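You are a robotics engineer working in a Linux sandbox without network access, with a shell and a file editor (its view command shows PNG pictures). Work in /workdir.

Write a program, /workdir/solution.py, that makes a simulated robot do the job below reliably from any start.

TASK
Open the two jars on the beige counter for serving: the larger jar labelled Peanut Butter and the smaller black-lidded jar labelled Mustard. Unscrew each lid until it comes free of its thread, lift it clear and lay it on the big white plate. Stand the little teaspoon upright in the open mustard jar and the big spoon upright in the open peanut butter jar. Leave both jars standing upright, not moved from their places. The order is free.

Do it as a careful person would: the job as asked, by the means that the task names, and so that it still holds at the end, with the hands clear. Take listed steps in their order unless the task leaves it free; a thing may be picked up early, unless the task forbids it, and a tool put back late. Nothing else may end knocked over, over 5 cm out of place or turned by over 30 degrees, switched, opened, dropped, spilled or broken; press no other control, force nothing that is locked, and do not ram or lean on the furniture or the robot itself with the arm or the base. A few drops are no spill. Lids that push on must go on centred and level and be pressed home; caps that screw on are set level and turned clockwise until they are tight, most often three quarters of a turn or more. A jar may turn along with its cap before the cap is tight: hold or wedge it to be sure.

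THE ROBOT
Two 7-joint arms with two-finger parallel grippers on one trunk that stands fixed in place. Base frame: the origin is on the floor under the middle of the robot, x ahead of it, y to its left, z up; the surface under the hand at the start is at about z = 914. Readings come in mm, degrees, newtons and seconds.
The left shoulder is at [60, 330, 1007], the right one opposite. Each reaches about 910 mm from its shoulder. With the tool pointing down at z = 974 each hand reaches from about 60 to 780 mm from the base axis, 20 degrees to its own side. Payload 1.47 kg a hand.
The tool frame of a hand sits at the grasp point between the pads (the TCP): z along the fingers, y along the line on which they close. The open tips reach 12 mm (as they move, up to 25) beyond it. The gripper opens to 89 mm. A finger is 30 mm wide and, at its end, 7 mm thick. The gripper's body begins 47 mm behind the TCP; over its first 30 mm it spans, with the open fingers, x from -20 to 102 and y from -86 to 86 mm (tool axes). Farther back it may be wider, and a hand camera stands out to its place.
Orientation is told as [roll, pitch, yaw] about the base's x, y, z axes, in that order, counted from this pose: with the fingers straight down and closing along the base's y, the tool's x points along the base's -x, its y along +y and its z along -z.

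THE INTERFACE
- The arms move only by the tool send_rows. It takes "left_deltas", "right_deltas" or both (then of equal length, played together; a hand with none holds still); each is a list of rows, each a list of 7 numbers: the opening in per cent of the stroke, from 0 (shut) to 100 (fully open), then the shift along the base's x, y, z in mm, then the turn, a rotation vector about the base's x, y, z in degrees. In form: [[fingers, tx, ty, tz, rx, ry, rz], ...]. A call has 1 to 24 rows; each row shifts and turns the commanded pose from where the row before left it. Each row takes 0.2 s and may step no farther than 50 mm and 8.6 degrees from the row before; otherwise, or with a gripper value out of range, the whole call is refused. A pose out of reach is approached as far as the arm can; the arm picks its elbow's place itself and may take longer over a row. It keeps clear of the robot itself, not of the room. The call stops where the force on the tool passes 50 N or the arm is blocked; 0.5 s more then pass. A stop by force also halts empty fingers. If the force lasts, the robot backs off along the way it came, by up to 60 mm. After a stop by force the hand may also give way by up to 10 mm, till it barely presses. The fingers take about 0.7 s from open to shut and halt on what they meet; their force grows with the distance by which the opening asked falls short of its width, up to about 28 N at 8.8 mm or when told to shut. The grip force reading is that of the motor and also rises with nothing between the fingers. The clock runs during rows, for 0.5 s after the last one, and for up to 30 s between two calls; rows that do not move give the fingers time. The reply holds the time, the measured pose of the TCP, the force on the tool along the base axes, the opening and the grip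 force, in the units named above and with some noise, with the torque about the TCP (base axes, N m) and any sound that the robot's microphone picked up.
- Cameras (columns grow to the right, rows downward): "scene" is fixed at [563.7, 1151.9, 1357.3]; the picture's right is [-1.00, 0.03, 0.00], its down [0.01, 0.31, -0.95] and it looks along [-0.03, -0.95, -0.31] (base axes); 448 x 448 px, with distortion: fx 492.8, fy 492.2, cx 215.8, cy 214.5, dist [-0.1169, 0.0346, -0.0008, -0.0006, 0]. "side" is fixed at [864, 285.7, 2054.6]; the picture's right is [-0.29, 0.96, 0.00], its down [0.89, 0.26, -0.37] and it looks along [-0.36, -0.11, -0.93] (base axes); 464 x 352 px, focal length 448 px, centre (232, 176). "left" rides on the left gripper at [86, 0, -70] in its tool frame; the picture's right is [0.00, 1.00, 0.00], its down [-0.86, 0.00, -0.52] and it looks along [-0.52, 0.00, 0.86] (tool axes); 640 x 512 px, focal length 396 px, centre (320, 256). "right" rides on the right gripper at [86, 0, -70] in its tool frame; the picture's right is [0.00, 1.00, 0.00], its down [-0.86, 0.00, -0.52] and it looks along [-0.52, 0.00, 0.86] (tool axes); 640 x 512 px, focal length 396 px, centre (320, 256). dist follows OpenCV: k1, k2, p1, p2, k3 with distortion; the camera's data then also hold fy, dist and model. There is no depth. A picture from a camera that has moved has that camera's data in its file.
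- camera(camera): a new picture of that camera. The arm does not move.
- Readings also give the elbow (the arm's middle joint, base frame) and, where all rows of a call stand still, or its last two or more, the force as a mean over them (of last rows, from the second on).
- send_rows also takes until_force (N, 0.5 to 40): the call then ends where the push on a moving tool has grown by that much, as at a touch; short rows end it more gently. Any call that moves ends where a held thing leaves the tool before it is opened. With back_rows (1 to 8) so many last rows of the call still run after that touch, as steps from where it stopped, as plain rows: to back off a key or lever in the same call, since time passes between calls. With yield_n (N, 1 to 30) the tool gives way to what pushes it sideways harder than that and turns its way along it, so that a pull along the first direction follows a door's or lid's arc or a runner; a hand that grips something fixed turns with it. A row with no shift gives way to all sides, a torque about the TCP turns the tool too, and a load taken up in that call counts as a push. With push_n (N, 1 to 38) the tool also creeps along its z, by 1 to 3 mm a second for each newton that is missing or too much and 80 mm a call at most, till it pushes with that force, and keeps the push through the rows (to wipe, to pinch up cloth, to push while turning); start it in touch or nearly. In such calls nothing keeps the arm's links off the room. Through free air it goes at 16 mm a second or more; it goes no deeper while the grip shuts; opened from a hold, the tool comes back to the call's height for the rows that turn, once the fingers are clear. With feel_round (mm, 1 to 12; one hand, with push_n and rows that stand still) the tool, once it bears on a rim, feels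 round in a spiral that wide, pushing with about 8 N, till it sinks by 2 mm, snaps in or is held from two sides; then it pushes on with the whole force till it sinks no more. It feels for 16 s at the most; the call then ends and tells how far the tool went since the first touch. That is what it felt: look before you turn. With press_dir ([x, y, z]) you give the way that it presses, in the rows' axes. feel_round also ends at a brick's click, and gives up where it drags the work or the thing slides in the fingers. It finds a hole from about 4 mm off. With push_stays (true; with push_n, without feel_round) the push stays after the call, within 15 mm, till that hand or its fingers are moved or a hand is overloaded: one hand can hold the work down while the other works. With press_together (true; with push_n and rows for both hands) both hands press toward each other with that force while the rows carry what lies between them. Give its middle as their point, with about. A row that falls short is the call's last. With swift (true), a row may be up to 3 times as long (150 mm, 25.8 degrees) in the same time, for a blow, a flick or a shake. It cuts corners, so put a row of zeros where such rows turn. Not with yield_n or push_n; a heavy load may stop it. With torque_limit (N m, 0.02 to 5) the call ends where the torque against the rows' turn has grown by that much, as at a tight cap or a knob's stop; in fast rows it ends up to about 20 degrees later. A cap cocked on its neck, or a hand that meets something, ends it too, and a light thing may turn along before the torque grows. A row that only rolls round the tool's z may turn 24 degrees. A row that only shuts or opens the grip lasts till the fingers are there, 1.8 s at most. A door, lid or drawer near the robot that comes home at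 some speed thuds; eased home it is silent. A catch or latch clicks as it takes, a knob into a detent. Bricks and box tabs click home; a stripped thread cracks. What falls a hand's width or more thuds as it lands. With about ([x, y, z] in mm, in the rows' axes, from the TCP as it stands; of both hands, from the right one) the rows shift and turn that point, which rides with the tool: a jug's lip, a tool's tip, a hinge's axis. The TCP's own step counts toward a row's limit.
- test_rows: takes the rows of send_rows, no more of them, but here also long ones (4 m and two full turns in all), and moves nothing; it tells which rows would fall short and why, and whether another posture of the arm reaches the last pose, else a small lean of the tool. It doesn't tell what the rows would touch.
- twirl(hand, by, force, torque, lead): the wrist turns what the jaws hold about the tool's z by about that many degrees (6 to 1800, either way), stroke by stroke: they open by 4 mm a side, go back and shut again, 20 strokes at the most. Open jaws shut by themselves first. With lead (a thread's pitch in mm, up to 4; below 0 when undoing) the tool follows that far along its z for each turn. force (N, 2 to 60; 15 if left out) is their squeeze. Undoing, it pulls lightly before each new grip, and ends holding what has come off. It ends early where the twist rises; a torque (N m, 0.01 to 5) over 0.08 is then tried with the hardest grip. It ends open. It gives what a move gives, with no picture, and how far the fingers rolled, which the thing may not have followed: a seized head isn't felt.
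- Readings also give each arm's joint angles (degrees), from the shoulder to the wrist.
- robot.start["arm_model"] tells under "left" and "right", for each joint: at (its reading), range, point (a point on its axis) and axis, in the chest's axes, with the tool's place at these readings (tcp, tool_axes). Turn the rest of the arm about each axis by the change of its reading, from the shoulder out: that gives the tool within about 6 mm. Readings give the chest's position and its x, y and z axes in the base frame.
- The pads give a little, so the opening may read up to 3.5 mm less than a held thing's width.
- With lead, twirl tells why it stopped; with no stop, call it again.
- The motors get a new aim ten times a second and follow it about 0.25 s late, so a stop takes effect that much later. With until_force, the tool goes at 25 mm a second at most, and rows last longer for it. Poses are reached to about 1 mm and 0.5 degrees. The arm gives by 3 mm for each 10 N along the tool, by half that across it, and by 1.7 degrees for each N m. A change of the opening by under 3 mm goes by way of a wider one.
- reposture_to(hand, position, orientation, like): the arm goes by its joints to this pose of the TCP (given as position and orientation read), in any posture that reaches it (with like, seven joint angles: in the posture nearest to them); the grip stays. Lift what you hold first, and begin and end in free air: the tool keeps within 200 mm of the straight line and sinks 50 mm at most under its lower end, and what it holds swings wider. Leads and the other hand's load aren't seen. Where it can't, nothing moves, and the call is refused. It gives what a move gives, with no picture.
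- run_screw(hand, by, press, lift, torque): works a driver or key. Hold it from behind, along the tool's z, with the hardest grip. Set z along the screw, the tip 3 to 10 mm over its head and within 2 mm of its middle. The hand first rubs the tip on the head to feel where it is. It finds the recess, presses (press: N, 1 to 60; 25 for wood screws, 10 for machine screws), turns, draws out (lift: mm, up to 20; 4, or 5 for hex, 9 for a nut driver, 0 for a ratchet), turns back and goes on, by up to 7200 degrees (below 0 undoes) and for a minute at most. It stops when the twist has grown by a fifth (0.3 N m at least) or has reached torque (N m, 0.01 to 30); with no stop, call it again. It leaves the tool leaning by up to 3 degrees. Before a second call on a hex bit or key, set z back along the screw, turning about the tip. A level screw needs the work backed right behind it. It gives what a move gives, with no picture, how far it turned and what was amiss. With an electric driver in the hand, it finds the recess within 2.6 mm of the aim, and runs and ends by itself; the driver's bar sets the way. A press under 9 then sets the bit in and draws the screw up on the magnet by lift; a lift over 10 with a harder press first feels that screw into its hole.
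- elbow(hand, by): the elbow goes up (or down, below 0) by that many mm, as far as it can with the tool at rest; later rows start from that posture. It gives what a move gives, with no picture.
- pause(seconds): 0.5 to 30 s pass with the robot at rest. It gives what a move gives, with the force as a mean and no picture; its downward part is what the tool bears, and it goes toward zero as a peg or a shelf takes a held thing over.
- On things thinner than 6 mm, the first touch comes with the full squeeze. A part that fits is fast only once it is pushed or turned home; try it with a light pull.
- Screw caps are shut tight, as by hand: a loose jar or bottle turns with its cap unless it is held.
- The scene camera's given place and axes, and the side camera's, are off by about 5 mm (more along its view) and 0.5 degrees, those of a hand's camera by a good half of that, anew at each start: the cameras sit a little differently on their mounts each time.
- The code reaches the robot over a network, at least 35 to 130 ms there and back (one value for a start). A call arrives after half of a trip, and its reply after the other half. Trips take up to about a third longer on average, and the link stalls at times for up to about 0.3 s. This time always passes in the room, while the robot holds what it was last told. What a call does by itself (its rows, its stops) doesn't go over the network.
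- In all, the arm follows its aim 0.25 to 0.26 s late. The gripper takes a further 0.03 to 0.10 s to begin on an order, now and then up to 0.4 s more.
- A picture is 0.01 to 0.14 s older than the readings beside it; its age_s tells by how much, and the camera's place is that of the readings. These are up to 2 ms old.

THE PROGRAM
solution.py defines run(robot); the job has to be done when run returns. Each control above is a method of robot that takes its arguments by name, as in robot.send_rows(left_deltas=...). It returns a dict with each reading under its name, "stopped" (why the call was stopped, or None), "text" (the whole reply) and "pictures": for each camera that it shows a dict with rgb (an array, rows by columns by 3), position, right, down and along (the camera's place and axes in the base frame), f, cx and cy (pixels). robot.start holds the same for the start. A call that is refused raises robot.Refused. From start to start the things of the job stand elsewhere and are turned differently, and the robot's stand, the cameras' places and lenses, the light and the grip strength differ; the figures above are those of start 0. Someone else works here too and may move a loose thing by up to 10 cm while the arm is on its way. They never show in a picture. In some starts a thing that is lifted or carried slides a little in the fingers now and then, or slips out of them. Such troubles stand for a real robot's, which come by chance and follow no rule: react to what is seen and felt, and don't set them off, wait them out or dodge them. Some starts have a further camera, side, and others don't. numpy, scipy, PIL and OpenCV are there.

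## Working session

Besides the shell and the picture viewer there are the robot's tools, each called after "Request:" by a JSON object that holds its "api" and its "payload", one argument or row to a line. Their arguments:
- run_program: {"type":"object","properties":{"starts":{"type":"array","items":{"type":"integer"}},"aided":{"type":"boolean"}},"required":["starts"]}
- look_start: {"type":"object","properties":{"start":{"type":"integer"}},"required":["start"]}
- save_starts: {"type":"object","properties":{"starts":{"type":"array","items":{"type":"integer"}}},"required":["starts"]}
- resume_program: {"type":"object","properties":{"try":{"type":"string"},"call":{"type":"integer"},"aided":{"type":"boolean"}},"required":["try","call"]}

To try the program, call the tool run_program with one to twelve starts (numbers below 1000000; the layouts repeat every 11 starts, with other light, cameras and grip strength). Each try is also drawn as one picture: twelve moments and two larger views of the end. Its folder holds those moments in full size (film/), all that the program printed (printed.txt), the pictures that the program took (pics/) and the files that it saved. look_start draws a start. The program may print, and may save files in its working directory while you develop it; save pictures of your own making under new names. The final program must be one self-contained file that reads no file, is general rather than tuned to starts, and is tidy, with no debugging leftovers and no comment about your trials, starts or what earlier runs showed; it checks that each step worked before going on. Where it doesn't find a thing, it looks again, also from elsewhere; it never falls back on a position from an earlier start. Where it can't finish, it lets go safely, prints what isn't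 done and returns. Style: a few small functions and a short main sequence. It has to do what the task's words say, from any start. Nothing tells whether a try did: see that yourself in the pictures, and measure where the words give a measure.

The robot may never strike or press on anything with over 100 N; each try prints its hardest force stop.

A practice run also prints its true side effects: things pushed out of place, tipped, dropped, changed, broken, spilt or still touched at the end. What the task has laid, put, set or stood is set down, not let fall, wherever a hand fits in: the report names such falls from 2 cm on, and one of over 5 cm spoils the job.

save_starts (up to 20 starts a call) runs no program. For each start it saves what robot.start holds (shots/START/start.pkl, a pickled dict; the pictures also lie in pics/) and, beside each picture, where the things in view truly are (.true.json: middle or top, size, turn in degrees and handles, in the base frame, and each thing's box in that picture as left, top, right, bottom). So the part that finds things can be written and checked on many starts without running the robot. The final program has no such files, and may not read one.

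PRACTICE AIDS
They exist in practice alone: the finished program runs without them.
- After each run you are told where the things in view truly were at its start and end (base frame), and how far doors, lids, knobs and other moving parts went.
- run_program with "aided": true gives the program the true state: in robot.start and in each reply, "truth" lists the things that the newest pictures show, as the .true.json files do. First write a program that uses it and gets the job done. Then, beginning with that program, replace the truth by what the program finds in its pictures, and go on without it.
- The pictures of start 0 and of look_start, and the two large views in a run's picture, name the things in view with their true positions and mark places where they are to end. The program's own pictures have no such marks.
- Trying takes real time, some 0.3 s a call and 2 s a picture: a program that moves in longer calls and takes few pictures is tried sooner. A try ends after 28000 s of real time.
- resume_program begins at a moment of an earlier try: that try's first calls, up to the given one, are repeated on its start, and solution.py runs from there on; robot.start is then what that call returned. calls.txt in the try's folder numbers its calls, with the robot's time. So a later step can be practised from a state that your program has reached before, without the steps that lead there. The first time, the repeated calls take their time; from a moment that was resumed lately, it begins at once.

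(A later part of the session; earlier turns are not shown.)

```bash
cd /workdir && cat src/c_plan.py src/d_see.py
```

```text
# ---------------------------------------------------------------- planning

TRUNK = (-100.0, 0.0, 45.0, 2000.0)
PARKED = np.array([-35.0, -25.0, 0.0, 75.0, 0.0, 100.0, -40.0])
ENOUGH_ROOM = 25.0
WRIST, WRIST_REACH = 247, 715
JOINT_WEIGHTS = (4, 4, 3, 3, 1, 1, 0.3)
CARRY_HEIGHT = 152
LOW_SPACE = ((480, -520, COUNTER), (900, 520, COUNTER + CARRY_HEIGHT))
HIGH_SPACE = ((420, -600, COUNTER), (900, 600, COUNTER + 260))
ALL_SPACE = ((-2000, -2000, 0), (2000, 2000, 2000))
RNG = np.random.default_rng(0)


@dataclass
class Plan:
    """A series of tool poses with the postures in which an arm goes through them."""
    arm: Arm
    choice: object
    poses: np.ndarray
    joints: np.ndarray
    merit: float
    partner: "Plan" = None


def merit(room, enough=ENOUGH_ROOM):
    return np.minimum(room - enough, 0) - 3 * np.maximum(0, 10 - room)


def distance_between(first, second):
    """Least distance of each of N ball sets from each of K others; fingers may near fingers."""
    (centres, radii), (others, other_radii) = first, second
    result = np.empty((len(centres), len(others)))
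    for index, other in enumerate(others):
        gaps = cdist(centres.reshape(-1, 3), other).reshape(len(centres), len(radii), -1)
        gaps -= radii[:, None] + other_radii
        gaps[:, -FINGER_BALLS:, -FINGER_BALLS:] = np.inf
        result[:, index] = gaps.min((1, 2))
    return result


def room_around(arm, joints, posts, gap, travelling=False):
    """Clearance of postures from the counter, the arm itself and posts (x, y, radius, top)."""
    centres, radii = arm.model.balls(joints, gap, arm.load if travelling else ())
    links = np.pad(arm.model.ball_links, (0, len(radii) - len(arm.model.ball_links)),
                   constant_values=6)
    posts = np.vstack([posts, TRUNK])
    moving, sizes = centres[:, links > 0], radii[links > 0]
    aside = cdist(moving[..., :2].reshape(-1, 2), posts[:, :2]).reshape(len(joints), -1, len(posts))
    aside, above = aside - posts[:, 2], moving[..., 2:] - COUNTER - posts[:, 3]
    outside = np.hypot(np.maximum(aside, 0), np.maximum(above, 0))
    room = (outside.min(2) - sizes).min(1)
    floor = moving[..., 2] - COUNTER - sizes
    room = np.minimum(room, floor[:, :None if travelling else -FINGER_BALLS].min(1) + 4)
    far, near = links >= 5, links <= 1
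    own = np.linalg.norm(centres[:, far, None] - centres[:, None, near], axis=3)
    return np.minimum(room, (own - radii[far, None] - radii[near]).min((1, 2)) - 15)


def room_to_other(arm, joints, gap, parked=False):
    """Clearance of postures from the other arm as it stands, or as it would if parked."""
    posture = PARKED if parked else arm.other.joints
    other = arm.other.model.balls(posture[None], arm.other.gap, arm.other.load)
    return distance_between(arm.model.balls(joints, gap, arm.load), other)[:, 0]


def plans_for(arm, scripts, posts, gap, tries=6):
    """All ways, best first, in which an arm can go through one of the scripts.

    A script is (choice, cost, poses); the arm travels to the first of its poses.
    """
    if not scripts:
        return []
    choices, costs, poses = zip(*scripts)
    poses = np.array(poses)
    wrists = (poses @ (0, 0, -WRIST, 1))[..., :3] - arm.model.shoulder
    which = np.repeat(np.flatnonzero(np.linalg.norm(wrists, axis=2).max(1) < WRIST_REACH), tries)
    joints = arm.model.seeds(poses[which, -1], RNG)[:, None]
    room = np.full(len(which), np.inf)
    for index in reversed(range(poses.shape[1])):
        if not len(which):
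            return []
        last = index == poses.shape[1] - 1
        found, good = arm.model.solve(joints[:, 0], poses[which, index], 22 if last else 6)
        good &= arm.model.strain(found) < 30
        if good.any():
            room[good] = np.min([room[good], room_around(arm, found[good], posts, gap),
                                 room_to_other(arm, found[good], gap, parked=True) - 12], 0)
        good &= room > 3
        joints = found[:, None] if last else np.concatenate([found[:, None], joints], 1)
        which, joints, room = which[good], joints[good], room[good]
    cost = arm.model.strain(joints).max(1) + np.abs(joints[:, 0] - arm.joints).max(1) / 80
    cost += np.abs(np.diff(joints[..., :5], axis=1)).max((1, 2), initial=0) / 15
    merits = merit(room) - cost - np.array(costs)[which]
    return [Plan(arm, choices[which[k]], poses[which[k]], joints[k], merits[k])
            for k in np.argsort(-merits)]


def best_of(plans, count, each=1):
    """The best few plans, with only so many for each choice."""
    kept, seen = [], Counter()
    for plan in sorted(plans, key=lambda plan: -plan.merit):
        seen[plan.choice] += 1
        if seen[plan.choice] <= each:
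            kept.append(plan)
    return kept[:count]


def best(plans, purpose):
    if not plans:
        raise Trouble(f"there is no way to {purpose}")
    return max(plans, key=lambda plan: plan.merit)


def paired(plans, partners, enough, cost=lambda plan, partner: 0):
    """Good plans, each with a partner's plan at whose end the other arm stays meanwhile."""
    def balls(plan):
        return plan.arm.model.balls(plan.joints, OPEN, plan.arm.load)

    pairs, top = [], -np.inf
    theirs = [balls(partner) for partner in partners]
    for plan in plans:
        own = balls(plan)
        for partner, (centres, radii) in zip(partners, theirs):
            hope = plan.merit + partner.merit - cost(plan, partner)
            if hope <= top or (room := distance_between(own, (centres[-1:], radii)).min()) < 5:
                continue
            room = min(room, distance_between((own[0][[0, -1]], own[1]), (centres, radii)).min())
            if room > enough / 3:
                pairs.append(replace(plan, partner=partner, merit=hope + merit(room, enough)))
                top = max(top, pairs[-1].merit)
    return pairs


def carried(arm, poses):
    """Where the middle of the arm's load, or else its TCP, is at these tool poses."""
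    middle = arm.load[:, :3].mean(0, keepdims=True) if arm.hold else np.zeros((1, 3))
    return apply(poses, middle)[:, 0]


def way_points(arm, ends, box):
    """Postures to choose a path from: some near its ends, and some in between."""
    near = np.repeat(ends, 40, axis=0)
    poses = arm.model.poses(near)
    poses[:, :3, 3] += (RNG.normal((0, 0, 70), 55, (len(near), 3))
                        - RNG.uniform(0, 120, (len(near), 1)) * poses[:, :3, 2])
    near = arm.model.solve(near, poses, 5)[0]
    lifted = arm.model.solve(ends, shift(z=70) @ arm.model.poses(ends), 5)[0]
    between = RNG.dirichlet((1, 1, 0.2 if arm.hold else 0.7), 200) @ np.vstack([lifted, PARKED])
    between += RNG.normal(0, (20, 15, 15, 15, 25, 25, 25), between.shape)
    joints = np.vstack([lifted, near, between, PARKED])
    poses = arm.model.poses(joints)
    poses[:, :3, 3] += np.clip(carried(arm, poses), box[0] + 15, box[1] - 15) - carried(arm, poses)
    joints = np.clip(arm.model.solve(joints, poses, 5)[0], *(arm.model.limits + (6, -6)).T)
    return joints[joints[:, 3] < FOLDED]


def find_path(arm, goal, posts, space):
    """Postures that lead clear of everything to the goal, by a lazily checked road map.

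    The load stays in the box that is spanned by the corners of space and the ends of the path.
    """
    def room(joints):
        return np.minimum(room_around(arm, joints, posts, arm.gap, travelling=True),
                          room_to_other(arm, joints, arm.gap) - 5)

    def is_clear(joints):
        needed = (spare + cdist(joints, ends, w=JOINT_WEIGHTS) / 10).min(1)
        places = carried(arm, arm.model.poses(joints))
        inside = ((places > box[0]) & (places < box[1])).all(1)
        return inside & (room(joints) >= np.minimum(needed, ENOUGH_ROOM))

    ends = np.array([arm.joints, goal])
    corners = np.vstack([space, carried(arm, arm.model.poses(ends))])
    box = corners.min(0) - 8, corners.max(0) + 8
    spare = room(ends) - 3
    nodes = way_points(arm, ends, box)
    nodes = np.vstack([ends, nodes[is_clear(nodes)]])
    lengths = cdist(nodes, nodes, w=JOINT_WEIGHTS)
    lengths += 15 + lengths ** 2 / 2000
    checked = set()
    for _ in range(500):
        distance, before = dijkstra(lengths, indices=0, return_predecessors=True)
        if not np.isfinite(distance[1]):
            break
        route = [1]
        while route[0] != 0:
            route.insert(0, before[route[0]])
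        for a, b in set(itertools.pairwise(route)) - checked:
            if not is_clear(np.linspace(nodes[a], nodes[b], int(lengths[a, b] / 4))).all():
                lengths[a, b] = lengths[b, a] = 0
                break
            checked.add((a, b))
        else:
            return nodes[route]
    return None


def swing_through(arm, start, end):
    """Go along a straight line of the joints, in pieces that the robot takes as they are."""
    way = np.linspace(start, end, 9)
    poses = arm.model.poses(way)
    places = poses[:, :3, 3]
    strays = np.linalg.norm(places - np.linspace(places[0], places[-1], 9), axis=1).max()
    if strays < 120 and places[:, 2].min() > places[[0, -1], 2].min() - 25 and end[3] < FOLDED:
        with suppress(arm.robot.Refused):
            arm.swing(end)
            return
    if np.abs(end - start).max() > 20:
        swing_through(arm, start, way[4])
        swing_through(arm, way[4], end)
    else:
        arm.glide(*poses[4::4], speed=150)


def travel(arm, goal, posts):
    """Bring an arm to a posture, a load low over the counter; return whether there was a way."""
    if np.abs(goal - arm.joints).max() < 1:
        return True
    for space in (LOW_SPACE, LOW_SPACE, HIGH_SPACE) if arm.hold else (ALL_SPACE, ALL_SPACE):
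        path = find_path(arm, goal, posts, space)
        if path is not None:
            for start, end in itertools.pairwise(path):
                swing_through(arm, start, end)
            return True
    return False


# ---------------------------------------------------------------- seeing

# Outlines of round things: each is the silhouette of some level rings (radius, height).
RINGS = {
    MUSTARD.lid: [[(25, 1), (23.7, 10)]],
    PEANUT.lid: [[(36.5, 1), (36, 18)]],
    MUSTARD: [[(19, 84)], [(28.5, 53)]],
    PEANUT: [[(30.5, 84)], [(38.5, 12), (33, 107)]],
    PLATE: [[(135, 24)], [(78, 7)]],
    SHAKER: [[(21.5, 0), (16.5, 75)]]}
# One side (along, across, height) of a lying spoon that is 189 long: half handle, half bowl.
SPOON_SIDE = np.array([(-95, 0, 2), (-92, 5.5, 1), (-68, 5.5, 1), (-45, 5, 3), (-22, 4, 8),
                       (0, 3, 12), (15, 2.5, 14), (30, 3.5, 13), (37, 11, 11), (46, 17, 10),
                       (59, 20, 10), (74, 18, 9), (87, 12.5, 10), (94, 4, 11), (94.5, 0, 10)])
# Edges of a fully open finger that stand out in the picture, in the tool frame.
FINGER_EDGES = np.array([[(14, 47.5, 11.2), (14, 51.5, 11.2)], [(9, 44.5, 11.2), (-12, 44.5, 11.2)],
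                         [(-15.2, 44.5, 7), (-15.2, 44.5, -19)], [(14, 52.2, 9), (14, 52.2, -5)]])
SURE = 0.2


def grid(*axes):
    return np.stack(np.meshgrid(*axes, indexing="ij"), -1).reshape(-1, len(axes)).astype(float)


def pieces(starts, ends, count):
    """Lines and their mirror images in y, cut into short ones: (start or end, line, xyz)."""
    points = np.linspace(starts, ends, count + 1, axis=1)[:, :, None] * [(1, 1, 1), (1, -1, 1)]
    return np.stack([points[:, :-1], points[:, 1:]]).reshape(2, -1, 3)


def top_rated(score, candidates, count):
    chunks = np.array_split(candidates, 1 + len(candidates) // 2000)
    return candidates[np.argsort(-np.concatenate([score(chunk) for chunk in chunks]))[:count]]


def refine(score, candidates, free, step):
    """The best of the candidates with its score, its free entries improved in shrinking steps."""
    moves = grid(*[range(-2, 3) if is_free else [0] for is_free in free])
    while step > 0.2:
        winners = top_rated(partial(score, step=step), candidates, 6)
        step /= 2
        candidates = np.unique((winners[:, None] + moves * step).reshape(-1, len(free)), axis=0)
    return winners[0], score(winners[:1], step=2 * step)[0]


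def overall(views):
    """Mean of the values (picture, candidate, point) in sight; too few of them count against it."""
    seen = np.isfinite(views).sum(0)
    means = np.nansum(views, 0) / np.maximum(seen, 1)
    return means.sum(1) / np.maximum((seen > 0).sum(1), 0.6 * seen.shape[1])


def edge_field(levels):
    """Thin ridges along the edges, as vectors with twice the angle of the gradient."""
    down, right = np.gradient(levels, axis=(0, 1))
    doubled = ((right + 1j * down) ** 2).mean(2)
    doubled /= cv2.dilate(np.abs(doubled), np.ones((5, 5))) + 0.04 ** 2
    return np.dstack([doubled.real, doubled.imag])


def tints(levels):
    """Images, from 0 to 1, of how well the colours suit the counter and the things on it."""
    usual = np.float32(np.percentile(levels, 70, axis=(0, 1)))
    red, green, blue = cv2.split(levels - usual)
    images = {"counter": np.minimum(4 * red + 3, 2 - 8 * np.abs(red - blue)),
              MUSTARD.lid: (-red - 0.4) / 0.7,
              PEANUT.lid: np.minimum(red - blue - 0.2, 5 * (red - green))}
    lit = np.where(blue[..., None] > -0.5, levels, usual)
    ground = cv2.medianBlur(np.uint8(np.exp(lit) - 11.5), 81)
    red, _, blue = cv2.split(levels - np.log(np.float32(ground) + 12))
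    steel = np.linalg.norm([1.4 * red, 5 * (blue - red), *np.gradient(7 * red)], axis=0) - 0.3
    images |= dict.fromkeys([MUSTARD.spoon, PEANUT.spoon, SHAKER], steel)
    return {thing: image.clip(0, 1) for thing, image in images.items()}


class Picture:
    """What a hand's camera sees: edges, tints and how deep the view is free of the robot."""

    def __init__(self, arm):
        arm.rest()
        shot = arm.robot.camera(camera=arm.side)["pictures"][arm.side]
        lens = np.array([(shot["f"], 0, shot["cx"]), (0, shot["f"], shot["cy"]), (0, 0, 1)])
        self.matrix = lens @ [shot["right"], shot["down"], shot["along"]]
        self.position = np.array(shot["position"], float)
        self.focal, self.centre = shot["f"], (shot["cx"], shot["cy"])
        levels = cv2.GaussianBlur(np.log(np.float32(shot["rgb"]) + 12), (0, 0), 0.9)
        self.tints, self.fields = tints(levels), {0: edge_field(levels)}
        self.free_depth = np.full(levels.shape[:2], np.inf, np.float32)
        if arm.gap > OPEN - 1 and arm.camera_fit[1] < 0.4:
            arm.camera_fit = max(arm.camera_fit, self.fit_to_fingers(arm), key=lambda fit: fit[1])
        self.position += arm.pose[:3, :3] @ arm.camera_fit[0]
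        self.mask_out(arm)
        self.mask_out(arm.other)

    def fit_to_fingers(self, arm):
        """How far the camera sits off its nominal place on the hand, and the score of that."""
        def score(offsets, step):
            lines = pieces(*FINGER_EDGES.swapaxes(0, 1), 8)[:, None] - offsets[:, None]
            return overall([self.alignment(apply(arm.pose, lines), max(3 * step, 1))])

        return refine(score, grid(range(-10, 11), range(-7, 8), range(-14, 15)), (1, 1, 1), 1)

    def mask_out(self, arm):
        centres, radii = arm.model.balls(arm.joints[None], arm.gap, arm.load)
        centres = centres[0] - self.position
        rows, columns = self.free_depth.shape
        pixels = grid(range(2, rows, 4), range(2, columns, 4), [1])[:, (1, 0, 2)]
        rays = np.linalg.solve(self.matrix, pixels.T)
        tangents = (centres ** 2).sum(1, keepdims=True) - (radii[:, None] + 2) ** 2
        hits = centres @ rays / np.linalg.norm(rays, axis=0) > np.sqrt(np.abs(tangents))
        depths = np.where(hits & (tangents > 0), centres @ self.matrix[2, :, None], np.inf).min(0)
        depths = depths.reshape(rows // 4, -1).repeat(4, 0).repeat(4, 1)
        np.minimum(self.free_depth, depths, out=self.free_depth)

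    def project(self, points):
        """Columns, rows and depths of points (candidate, point, xyz)."""
        matrix = np.column_stack([self.matrix, -self.matrix @ self.position])
        columns, rows, depths = cv2.split(cv2.transform(np.float32(points), matrix))
        depths = np.maximum(depths, 1)
        return columns / depths, rows / depths, depths

    def sample(self, image, points):
        """The channels of an image where the points show in it, NaN for those out of sight."""
        *pixels, depths = self.project(points)
        in_sight = depths < cv2.remap(self.free_depth, *pixels, cv2.INTER_NEAREST)
        return np.where(in_sight, cv2.split(cv2.remap(image, *pixels, cv2.INTER_LINEAR)), np.nan)

    def edges(self, blur):
        if blur not in self.fields:
            self.fields[blur] = cv2.GaussianBlur(self.fields[0], (0, 0), blur)
        return self.fields[blur]

    def alignment(self, lines, blur):
        """For short lines, from -1 to 1: how clearly an edge runs along each."""
        right, down, _ = np.subtract(self.project(lines[1]), self.project(lines[0]))
        cosine, sine = self.sample(self.edges(blur), lines.mean(0))
        along = cosine * (down ** 2 - right ** 2) - 2 * sine * right * down
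        return along / (down ** 2 + right ** 2 + 1e-6)


def placed(points, places):
    """A thing's points (..., point, xyz) at each of its places (x, y, height, heading)."""
    x, y, height, heading = places.T[..., None]
    flat = (points[..., None, :, :2] @ (1, 1j)) * np.exp(1j * np.radians(heading)) + x + 1j * y
    return np.stack([flat.real, flat.imag, COUNTER + height + points[..., None, :, 2]], -1)


def outline(thing, places, camera, every=1, swell=0):
    """Short lines along the outline that a thing at each of the places shows to a camera."""
    if isinstance(thing, Spoon):
        outward = np.cross((0, 0, 1), np.gradient(SPOON_SIDE, axis=0))
        outward /= np.linalg.norm(outward, axis=1, keepdims=True)
        side = SPOON_SIDE * thing.length / 189 + swell * outward
        side[:, 1] = side[:, 1].clip(0)
        return placed(pieces(side[:-1], side[1:], 2)[:, ::every], places)
    circle = np.array([[direction(azimuth + half) for azimuth in range(0, 360, 9 * every)]
                       for half in (-3, 3)])[:, None]
    toward = (camera - places[:, :3]) @ circle.mean(0)[0].T
    below = camera[2] - COUNTER - places[:, 2, None, None]
    lines = []
    for rings in map(np.array, RINGS[thing]):
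        outermost = rings[np.argmax((rings[:, 0] - toward[..., None]) / (below - rings[:, 1]), 2)]
        lines.append(circle * (outermost[..., :1] + swell) + outermost[..., 1:] * (0, 0, 1))
    return np.concatenate(lines, 2) + places[:, None, :3] + (0, 0, COUNTER)


def agreement(picture, thing, places, step, every):
    """For each line of the outlines, how well edges and tints agree with it, give or take a step."""
    columns, rows, _ = picture.project(places[:, None, :3] + (0, 0, COUNTER))
    near = (np.hypot(columns - picture.centre[0], rows - picture.centre[1]) < 1.2 * picture.focal)[:, 0]
    near[0] = True
    lines = partial(outline, thing, places[near], picture.position, every)
    blur = max(0.6 * step, 0.5) * picture.focal / (picture.position[2] - COUNTER)
    values = picture.alignment(lines(), max(blur, 0.8))
    if thing in picture.tints:
        inner, outer = (picture.sample(picture.tints[thing], lines(swell).mean(0))[0]
                        for swell in (-2 - step, 3 + step))
        values = (values + inner - outer) / 2
    result = np.full((len(places), values.shape[1]), np.nan)
    result[near] = values
    return result


def likeness(pictures, thing, places, step, every=1):
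    """How well the pictures agree with a thing being at each of the places."""
    views = [agreement(picture, thing, places, step, every) for picture in pictures]
    if isinstance(thing, Spoon):
        quarters = [overall(half[..., side::2])
                    for half in np.split(np.array(views), 2, axis=2) for side in (0, 1)]
        return np.clip(quarters, 0.01, 1).prod(0) ** 0.25
    return overall(views)


def fit(pictures, thing, candidates):
    """The place, near one of the candidates, that suits the pictures best, with its score."""
    free = (1, 1, 0, isinstance(thing, Spoon))
    place, _ = refine(partial(likeness, pictures, thing), candidates, free, 3)
    return Place(*place.tolist()), likeness(pictures, thing, place[None], 2)[0]


def search(pictures, thing, places):
    """Like fit, for very many places; a spoon may head anywhere."""
    if isinstance(thing, Spoon):
        def blob(spots):
            rings = [placed(np.array([radius * direction(azimuth) for azimuth in range(0, 360, 40)])
                            + (0, 0, 8), spots) for radius in (thing.length / 20, thing.length / 5)]
            inner, outer = (overall([each.sample(each.tints[thing], ring)[0] for each in pictures])
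                            for ring in rings)
            return inner - outer

        behind = [(*direction(heading) * -thing.length / 3, heading) for heading in range(0, 360, 4)]
        places = (top_rated(blob, places, 600)[:, None] + behind).reshape(-1, 4)
    rough = partial(likeness, pictures, thing, step=4, every=5)
    return fit(pictures, thing, top_rated(rough, places, 1500))


def counter_spots(pictures):
    """A grid of places on as much of the counter as the pictures show."""
    xs, ys = range(250, 1050, 4), range(-850, 850, 4)
    spots = grid(xs, ys, [0], [0])
    points = spots[:, :3].reshape(len(xs), len(ys), 3) + (0, 0, COUNTER)
    bare = np.any([each.sample(each.tints["counter"], points)[0] > 0.5 for each in pictures], 0)
    bare = cv2.erode(np.uint8(bare), np.ones((9, 9)), borderValue=0)
    patches = cv2.findContours(bare, cv2.RETR_EXTERNAL, cv2.CHAIN_APPROX_SIMPLE)[0]
    if not patches:
        raise Trouble("the counter is not to be seen")
    hull = cv2.convexHull(max(patches, key=cv2.contourArea))
    return spots[cv2.fillConvexPoly(0 * bare, hull, 1).ravel() > 0]


def find_all(pictures, wanted):
    """The places of those wanted things that show; none is sought where another one is."""
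    everywhere = counter_spots(pictures)
    seats = {jar.lid: (jar.lid_seat, 4) for jar in JARS}
    found, scores = {}, {}
    for thing in wanted:
        if thing in found:
            continue
        spots = everywhere
        for other, place in found.items():
            if isinstance(other, Round) and (other != PLATE or thing in (*JARS, SHAKER)):
                spots = spots[np.hypot(*(spots[:, :2] - place[:2]).T) > other.radius + 8]
        spots = np.vstack([spots + (0, 0, height, 0) for height in seats.get(thing, [0])])
        place, scores[thing] = search(pictures, thing, spots)
        found[thing] = place
        if place.height > 50:
            found[next(jar for jar in JARS if jar.lid == thing)] = Place(place.x, place.y)
    return found, scores
```

```bash
cd /workdir && cat src/e_scene.py src/g_main.py
```

```text
# ---------------------------------------------------------------- the scene

CAMERA = shift(86, 0, -70) @ turn("y", -31.2)
FIRST_LOOK = ((730, 420), (730, -420), (450, 420), (450, -420), (450, 0), (730, 0))
SECOND_LOOK = ((800, 210), (800, -210), (760, 620), (760, -620),
               (520, 620), (520, -620), (520, 210), (520, -210))


class Scene:
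    """The arms and what is known of the things on the counter."""

    def __init__(self, robot):
        readings = dict(robot.start)
        self.arms = left, right = Arm(robot, "left", readings), Arm(robot, "right", readings)
        left.other, right.other = right, left
        self.places = {}
        self.laid, self.standing = set(), set()
        self.in_doubt = True

    def place(self, thing):
        if thing not in self.places:
            raise Trouble(f"the {thing.name} is not to be seen")
        return self.places[thing]

    def hand_with(self, thing):
        return next((arm for arm in self.arms if arm.hold and arm.hold.thing == thing), None)

    def is_shut(self, jar):
        return jar.lid in self.places and self.places[jar.lid].height == jar.lid_seat

    def on_plate(self, lid):
        return (lid in self.laid and lid in self.places and PLATE in self.places
                and self.places[lid].distance(self.places[PLATE]) + lid.radius < WELL_RADIUS + 15)

    def posts(self, *but):
        """Upright cylinders (x, y, radius, top) around all things but the named ones."""
        posts = []
        for thing, place in self.places.items():
            if thing in but:
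                continue
            if isinstance(thing, Spoon):
                posts += [(x, y, radius, place.height + 16)
                          for x, y, _, radius in move_balls(place.frame, thing.balls())]
            elif thing in JARS and not (thing.spoon in self.places or self.hand_with(thing.spoon)):
                posts.append((*place[:2], thing.spoon.length / 3, thing.spoon.length + 8))
            else:
                posts.append((*place[:2], thing.radius, place.height + thing.height))
        return np.reshape(posts, (-1, 4))

    def room_for(self, thing, place, *but):
        """How far a thing would be from its nearest neighbour if it were put at a place."""
        balls, posts = move_balls(place.frame, thing.balls()), self.posts(thing, *but)
        return (cdist(balls[:, :2], posts[:, :2]) - posts[:, 2] - balls[:, 3:]).min(initial=np.inf)

    def park(self, arm):
        if not travel(arm, PARKED, self.posts()):
            travel(arm.other, PARKED, self.posts())
            if not travel(arm, PARKED, self.posts()):
                raise Trouble(f"the {arm.side} arm cannot get out of the way")

    def go_to(self, plan, make_room=True):
        """Bring an arm to the start of its plan, after the other has got out of the way."""
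        arm = plan.arm
        in_the_way = make_room and room_to_other(arm, plan.joints, OPEN).min() < 60
        if in_the_way or not travel(arm, plan.joints[0], self.posts()):
            if make_room:
                self.park(arm.other)
            if not travel(arm, plan.joints[0], self.posts()):
                raise Trouble(f"there is no free way for the {arm.side} arm")

    def look_down(self, x, y, distance):
        """Take a picture of a spot from above, with the near hand unless that one is full."""
        views = {(azimuth, slant): shift(x, y, COUNTER) @ aim(azimuth, 90 - slant) @ shift(z=-distance)
                 for azimuth in range(-60, 61, 20) for slant in (0, 12, 24, 36)}
        plans = []
        for arm in self.arms:
            cost = abs(y - arm.model.shoulder[1]) / 100 + 15 * bool(arm.hold)
            scripts = [(view, cost + abs(view[0]) / 10 + view[1] / 3, [pose @ np.linalg.inv(CAMERA)])
                       for view, pose in views.items()]
            plans += plans_for(arm, scripts, self.posts(), OPEN)
        plan = best(plans, "look at the counter")
        self.go_to(plan)
        return take_picture(plan.arm)

    def survey(self):
        """Look over the counter and find everything anew; for what is missing, look again."""
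        loose = [thing for jar in JARS for thing in (jar.lid, jar.spoon) if not self.hand_with(thing)]
        pictures = []
        for spots in (FIRST_LOOK, SECOND_LOOK):
            pictures += [self.look_down(*spot, 480) for spot in spots]
            found = find_all(pictures, loose)
            self.places = {thing: place for thing, place in self.places.items() if thing not in loose}
            self.places.update(found)
            self.standing = {jar.spoon for jar in JARS if jar in self.places
                             and jar.spoon in loose and jar.spoon not in found
                             and (jar.spoon in self.standing or any(
                                 is_standing(picture, jar, self.places[jar]) for picture in pictures))}
            if {*loose, *JARS, PLATE} <= {*self.places, *self.standing}:
                return

    def confirm(self, picture, thing):
        """Measure a thing's place once more; it has to be about where it was taken to be."""
        place = find_near(picture, thing, self.place(thing))
        if place is None:
            raise Trouble(f"the {thing.name} is not where it was taken to be")
        self.places[thing] = place
        return place


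# ---------------------------------------------------------------- the job

def take_stock(scene):
    """Find out what the hands still hold, open the empty ones and look everything over."""
    for arm in scene.arms:
        arm.rest()
        if not (arm.hold and arm.feels(arm.hold)):
            arm.hold = None
            arm.grip(OPEN)
    scene.survey()
    scene.in_doubt = False


def attempt(scene, step, *arguments):
    """Do a step; return what went wrong, if anything."""
    try:
        step(scene, *arguments)
    except (Trouble, scene.arms[0].robot.Refused) as trouble:
        print(f"Trouble: {trouble}")
        scene.in_doubt = True
        return str(trouble)
    return None


def pursue(scene, work, jar, is_done):
    """Work on a part of the job till it is done or the same trouble has come too often."""
    troubles = Counter()
    for _ in range(30):
        if not scene.in_doubt and is_done():
            return
        trouble = attempt(scene, take_stock) if scene.in_doubt else attempt(scene, work, jar)
        troubles[trouble] += 1
        if trouble and troubles[trouble] > 3:
            break
    for arm in scene.arms:
        if arm.hold:
            attempt(scene, set_aside, arm)


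def not_done(scene):
    return ([f"the {jar.lid.name} does not lie on the plate"
             for jar in JARS if not scene.on_plate(jar.lid)]
            + [f"the {jar.spoon.name} does not stand in the {jar.name}"
               for jar in JARS if jar.spoon not in scene.standing])


def run(robot):
    scene = Scene(robot)
    for _ in range(2):
        for jar in JARS:
            pursue(scene, work_on_lid, jar, lambda: scene.on_plate(jar.lid))
        for jar in JARS:
            pursue(scene, work_on_spoon, jar, lambda: jar.spoon in scene.standing or scene.is_shut(jar))
        attempt(scene, take_stock)
        if not not_done(scene):
            break
    for arm in scene.arms:
        attempt(scene, Scene.park, arm)
    print("Not done: " + "; ".join(not_done(scene)) if not_done(scene) else "The job is done.")
```

```bash
cd /workdir && cat src/f_skills.py
```

```text
# ---------------------------------------------------------------- picking and placing

HOVER = 90
AZIMUTHS = range(0, 360, 15)


def from_above(pose):
    return [shift(z=HOVER) @ pose, shift(z=HOVER / 3) @ pose, pose]


def plans_at(arm, hold, places, posts):
    """Plans that take or put a thing from above; places maps each place to its cost."""
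    scripts = [(place, cost, from_above(place.frame @ hold.grip)) for place, cost in places.items()]
    return plans_for(arm, scripts, posts, hold.width + 15)


def free_places(scene, thing, headings):
    """Places on the middle of the counter with room for a thing; the cost grows outward."""
    spots = [Place(x, y) for x in range(450, 701, 60) for y in range(-480, 481, 60)]
    places = [spot._replace(heading=heading) for spot in spots for heading in headings]
    return {place: place.distance((570, 0)) / 40
            for place in places if scene.room_for(thing, place) > 30}


def feel_to(arm, *poses, beyond=0, slack=4):
    """Go gently through poses, and down beyond the last till the tool touches near it."""
    arm.follow([*poses[:-1], shift(z=-beyond) @ poses[-1]], speed=20, until_force=3)
    if np.linalg.norm(arm.pose[:3, 3] - poses[-1][:3, 3]) > slack:
        raise Trouble(f"the {arm.side} hand met something on its way")


def close_on(arm, hold):
    if hold.opening:
        arm.grip(hold.width + 4)
    arm.grip(hold.opening)
    if not arm.feels(hold):
        raise Trouble(f"the {arm.side} hand has no proper hold of the {hold.thing.name}")


def let_go(arm, *away):
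    """Open the fingers a little, draw the hand back and open them fully."""
    arm.grip(arm.gap + 14)
    arm.hold = None
    arm.follow(away, speed=80)
    arm.grip(OPEN)


def pick_up(scene, plan, hold):
    """Take a thing that lies on the counter or the plate."""
    arm, thing = plan.arm, hold.thing
    scene.go_to(plan)
    scene.places[thing] = plan.choice
    above, near, grip = from_above(scene.confirm(take_picture(arm), thing).frame @ hold.grip)
    try:
        arm.grip(hold.width + 18)
        arm.glide(above, near)
        arm.settle(near)
        feel_to(arm, grip, beyond=4 if isinstance(thing, Spoon) else 0)
        close_on(arm, hold)
    except Trouble:
        let_go(arm, above)
        raise
    arm.hold = hold
    del scene.places[thing]
    scene.laid.discard(thing)
    arm.glide(above, speed=70)


def put_down(scene, arm, place):
    """Lower what the hand holds till it rests, let go of it and see that it lies there."""
    thing = arm.hold.thing
    above, near, grip = from_above(place.frame @ arm.hold.grip)
    try:
        arm.glide(near)
        feel_to(arm, grip, beyond=15, slack=25)
        if arm.pose[2, 3] > grip[2, 3] + 4:
            arm.follow([grip], speed=15, until_force=7)
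    except Trouble:
        arm.follow([above])
        raise
    let_go(arm, above)
    scene.places[thing] = place
    scene.laid.add(thing)
    scene.confirm(take_picture(arm), thing)


def set_aside(scene, arm):
    """Put what a hand holds down on a free part of the counter."""
    places = free_places(scene, arm.hold.thing, AZIMUTHS[::3])
    plan = best(plans_at(arm, arm.hold, places, scene.posts()), f"put the {arm.hold.thing.name} down")
    scene.go_to(plan)
    put_down(scene, arm, plan.choice)


# ---------------------------------------------------------------- the lids

STROKE = 60
RISE_PER_STROKE = 0.7
LID_PITCHES = (90, 75, 105, 60, 120, 45, 35)


def lid_hold(lid, pitch):
    """Pinch of a lid's rim with the lowest corner of the fingers just above its underside."""
    slope = math.cos(math.radians(pitch))
    inward = min(15, 3 / max(abs(slope), 0.01))
    tips = shift(math.copysign(15 - inward, slope), 0, -tip_reach(2 * lid.radius))
    return Hold(lid, shift(z=1.5 + inward * abs(slope)) @ aim(0, pitch) @ tips, 2 * lid.radius)


def plans_to_plate(scene, arm, hold):
    """Plans that lay a lid in the plate's well; the first goes far, to leave the other room."""
    plate, lid = scene.place(PLATE), hold.thing
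    inward = math.degrees(math.atan2(arm.model.shoulder[1] - plate.y, -plate.x))
    first = not any(scene.on_plate(jar.lid) for jar in JARS if jar.lid != lid)
    angles = (-110, 110, -145, 145) if first else range(-180, 180, 30)
    spots = [plate.moved(WELL_RADIUS - lid.radius - 9, inward + angle) for angle in angles]
    places = {spot._replace(height=WELL_FLOOR, heading=heading): 0
              for spot in spots if scene.room_for(lid, spot, PLATE) > 8 for heading in AZIMUTHS}
    return plans_at(arm, hold, places, scene.posts(PLATE, lid))


def laying_costs(scene, arm, lid):
    """For each pitch of the hand on a lid, how awkward it then is to get it on the plate."""
    return {pitch: abs(pitch - 90) / 4 - max(
        (plan.merit for plan in plans_to_plate(scene, arm, lid_hold(lid, pitch))), default=-70)
        for pitch in LID_PITCHES}


def holding(jar, place, azimuth, pitch):
    """Poses that bring the open hand round a jar from the side."""
    grip = shift(place.x, place.y, COUNTER + 0.55 * jar.height) @ aim(azimuth, pitch) @ shift(z=-5)
    return [shift(z=50) @ grip @ shift(z=-75), grip @ shift(z=-75), grip @ shift(z=-38), grip]


def turning(jar, place, azimuth, pitch):
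    """Poses that lead down to a lid, through one stroke and up again."""
    grip = lid_hold(jar.lid, pitch).grip
    stroke = [place._replace(heading=azimuth + angle).frame @ grip
              for angle in np.linspace(-STROKE / 2, STROKE / 2, 5)]
    return [shift(z=HOVER) @ stroke[2], shift(z=30) @ stroke[0], *stroke,
            shift(z=30) @ stroke[-1], shift(z=48) @ stroke[-1]]


def plan_unscrewing(scene, jar):
    """The best plan for turning a lid; its partner is the other arm's for holding the jar."""
    place, posts = scene.place(jar.lid), scene.posts(jar, jar.lid)
    holds = [((azimuth, pitch), pitch / 2, holding(jar, place, azimuth, pitch))
             for azimuth in range(0, 360, 10) for pitch in (10, 16, 24)]
    plans = []
    for arm in scene.arms:
        turns = [((azimuth, pitch), cost, turning(jar, place, azimuth, pitch))
                 for pitch, cost in laying_costs(scene, arm, jar.lid).items() for azimuth in AZIMUTHS]
        plans += paired(best_of(plans_for(arm, turns, posts, OPEN), 120),
                        best_of(plans_for(arm.other, holds, posts, OPEN, 12), 70, each=2), 16)
    return best(plans, f"unscrew the {jar.lid.name}")


def turn_till_free(arm, hold, stroke):
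    """Turn a lid anticlockwise, stroke by stroke, till it follows a light pull."""
    for count in range(15):
        rises = RISE_PER_STROKE * np.minimum(np.linspace(count, count + 1, len(stroke)), 6)
        poses = [shift(z=rise) @ pose for rise, pose in zip(rises, stroke)]
        if count:
            arm.grip(arm.gap + 14)
            arm.glide(*poses[::-1], spin=40)
        close_on(arm, hold)
        arm.glide(*poses[1:], spin=30 if count else 15)
        if not arm.follow([shift(z=7) @ poses[-1]], speed=8, until_force=3.5):
            return
        arm.follow([poses[-1]])
    raise Trouble(f"the {hold.thing.name} does not come free")


def unscrew(scene, jar):
    """Hold a jar with one hand while the other unscrews its lid and lifts it clear."""
    plan = plan_unscrewing(scene, jar)
    turner, holder, hold = plan.arm, plan.partner.arm, lid_hold(jar.lid, plan.choice[1])
    scene.go_to(plan.partner)
    scene.go_to(plan, make_room=False)
    place = scene.confirm(take_picture(turner), jar.lid)
    raised, before, _, around = holding(jar, place, *plan.partner.choice)
    holder.glide(before)
    try:
        feel_to(holder, around)
        close_on(holder, Hold(jar, None, 2 * jar.radius))
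        place = scene.confirm(take_picture(turner), jar.lid)
        above, near, *stroke, clear, lifted = turning(jar, place, *plan.choice)
        try:
            turner.glide(above, near)
            feel_to(turner, stroke[0])
            turn_till_free(turner, hold, stroke)
            feel_to(turner, clear)
        except Trouble:
            let_go(turner, shift(z=30) @ turner.commanded, above)
            raise
        turner.hold = hold
        scene.places[jar] = Place(*scene.places.pop(jar.lid)[:2])
        holder.follow([shift(z=-5) @ around], speed=20, until_force=3)
    finally:
        holder.grip(OPEN)
        holder.follow([before, raised])
    turner.glide(lifted)


def take_lid(scene, lid):
    """Pick up a lid that lies on the counter, in a way that suits laying it on the plate."""
    place = scene.place(lid)
    posts = scene.posts(lid, PLATE) if place.height else scene.posts(lid)
    options = [(plan, lid_hold(lid, pitch)) for arm in scene.arms
               for pitch, cost in laying_costs(scene, arm, lid).items()
               for plan in plans_at(arm, lid_hold(lid, pitch), {
                   place._replace(heading=heading): cost for heading in AZIMUTHS}, posts)[:1]]
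    plan = best([plan for plan, _ in options], f"take the {lid.name}")
    pick_up(scene, plan, next(hold for option, hold in options if option is plan))


def lay_lid(scene, arm):
    """Lay the held lid on the plate, or aside where this grip does not reach that far."""
    plans = plans_to_plate(scene, arm, arm.hold)
    if not plans:
        set_aside(scene, arm)
        return
    scene.go_to(plans[0])
    before = scene.place(PLATE)
    now, spot = scene.confirm(take_picture(arm), PLATE), plans[0].choice
    put_down(scene, arm, spot._replace(x=spot.x + now.x - before.x, y=spot.y + now.y - before.y))


def work_on_lid(scene, jar):
    """Take the next step toward the lid lying on the plate."""
    if arm := scene.hand_with(jar.lid):
        lay_lid(scene, arm)
    elif scene.is_shut(jar):
        unscrew(scene, jar)
    else:
        take_lid(scene, jar.lid)


# ---------------------------------------------------------------- the spoons

LEAN = 8


def handle_hold(jar):
    """Light pinch of a spoon's handle that leaves enough of it free to reach the jar's floor."""
    middle = jar.spoon.length / 2 - (jar.height - JAR_FLOOR) - 8 - 15
    grip = shift(middle, 0, tip_reach(18)) @ aim(180, 90)
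    return Hold(jar.spoon, grip, jar.spoon.width, jar.spoon.opening)


def neck_hold(spoon, side, pitch, roll):
    """Pinch of a spoon's neck, which stands high enough for a leaning hand."""
    grip = turn("x", roll) @ aim(side, pitch) @ shift(z=-tip_reach(18))
    corners = np.array([(x, y, tip_reach(18)) for x in (-15, 15) for y in (-10, 10)])
    return Hold(spoon, shift(z=-apply(grip, corners)[:, 2].min()) @ grip, 0.66 * spoon.width)


def standing(jar, place, azimuth, steepness):
    """Poses that tip a spoon into a jar, lean it on the far side of the rim and leave it.

    Steepness is the cosine of the spoon's first lean; its middle keeps its height as it turns.
    """
    length, stages = jar.spoon.length, []
    for lean in np.linspace(math.acos(steepness), 0, 7):
        height = jar.height + 28 + length / 2 * (steepness - math.cos(lean))
        aside = -0.7 * max(0, jar.height + 4 - height) * math.tan(lean)
        stages.append((aside, height, math.degrees(lean)))
    foot = jar.lid.radius - 7.5 - (jar.height - JAR_FLOOR) * math.tan(math.radians(LEAN))
    stages += [(0, jar.height - length / 3, 0), (foot, JAR_FLOOR + 8, LEAN), (foot, JAR_FLOOR, LEAN)]
    from_tip = aim(180, 90).T @ shift(-length / 2, 0, -0.045 * length) @ handle_hold(jar).grip
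    poses = [shift(*place.moved(aside, azimuth)[:2], COUNTER + height) @ aim(azimuth, lean) @ from_tip
             for aside, height, lean in stages]
    return [*poses, shift(z=20) @ poses[-1] @ shift(z=-80)]


def plans_to_jar(scene, jar, arm):
    """Plans to stand the spoon; it comes in low and flat where the arm reaches that far."""
    flat = (CARRY_HEIGHT - jar.height - 28) / (jar.spoon.length / 2)
    scripts = [((azimuth, steepness), cost, standing(jar, scene.place(jar), azimuth, steepness))
               for azimuth in AZIMUTHS for steepness, cost in ((flat, 0), (flat + 0.3, 20), (1, 30))]
    return plans_for(arm, scripts, scene.posts(jar, jar.spoon), 25, 12)


def shift_spoon(scene, jar, arms):
    """Move a spoon to a free place where one of the arms can take it by its handle."""
    spoon, place, posts = jar.spoon, scene.place(jar.spoon), scene.posts(jar.spoon)
    places = free_places(scene, spoon, place.heading + np.array([0, -45, 45, -90, 90]))
    places = {new: new.distance(place) / 30 + abs(new.heading - place.heading) / 30 for new in places}
    goals = [plan for arm in arms for plan in plans_at(arm, handle_hold(jar), places, posts)]
    goals = {goal.choice: -goal.merit for goal in best_of(goals, 150) if goal.merit > -30}
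    leans = list(itertools.product((0, 180), range(45, 136, 15), range(-30, 31, 10)))
    scripts = [(lean, abs(lean[1] - 90) / 8 + abs(lean[2]) / 4,
                from_above(place.frame @ neck_hold(spoon, *lean).grip)) for lean in leans]
    plans = [replace(take, partner=put, merit=take.merit + put.merit)
             for arm in scene.arms for take in best_of(plans_for(arm, scripts, posts, 20), 5)
             for put in plans_at(arm, neck_hold(spoon, *take.choice), goals, posts)[:1]]
    plan = best(plans, f"reach the {spoon.name}")
    pick_up(scene, replace(plan, choice=place), neck_hold(spoon, *plan.choice))
    scene.go_to(plan.partner)
    put_down(scene, plan.arm, plan.partner.choice)


def take_spoon(scene, jar):
    """See that a jar stands ready, and take its spoon with an arm that reaches both."""
    scene.confirm(scene.look_down(*scene.place(jar)[:2], 320), jar)
    merits = {arm: plan.merit for arm in scene.arms for plan in plans_to_jar(scene, jar, arm)[:1]}
    arms = [arm for arm in merits if merits[arm] > max(merits.values()) - 15]
    hold, here = handle_hold(jar), {scene.place(jar.spoon): 0}
    plans = [plan for arm in arms for _ in range(3)
             for plan in plans_at(arm, hold, here, scene.posts(jar.spoon)) if plan.merit > -35]
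    if plans:
        pick_up(scene, best(plans, "take it"), hold)
    else:
        shift_spoon(scene, jar, arms)


def stand_spoon(scene, jar, arm):
    """Stand the held spoon, bowl down, on the floor of its jar."""
    plan = best(plans_to_jar(scene, jar, arm), f"reach the {jar.name}")
    scene.go_to(plan)
    *way_in, floor, away = plan.poses
    try:
        arm.glide(way_in[0])
        arm.settle(way_in[0])
        feel_to(arm, *way_in[1:])
        feel_to(arm, floor, beyond=10, slack=8)
    except Trouble:
        nearest = np.argmin([math.dist(pose[:3, 3], arm.pose[:3, 3]) for pose in way_in])
        arm.follow(way_in[max(nearest - 1, 0)::-1], speed=40)
        if arm.feels(arm.hold):
            set_aside(scene, arm)
        raise
    arm.grip(arm.gap + 6)
    let_go(arm, away)
    if not is_standing(take_picture(arm), jar, scene.place(jar)):
        raise Trouble(f"the {jar.spoon.name} does not stand in the {jar.name}")
    scene.standing.add(jar.spoon)


def work_on_spoon(scene, jar):
    """Take the next step toward the spoon standing in its jar."""
    arm = scene.hand_with(jar.spoon)
    if not arm:
        take_spoon(scene, jar)
    elif np.allclose(arm.hold.grip, handle_hold(jar).grip):
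        stand_spoon(scene, jar, arm)
    else:
        set_aside(scene, arm)
```

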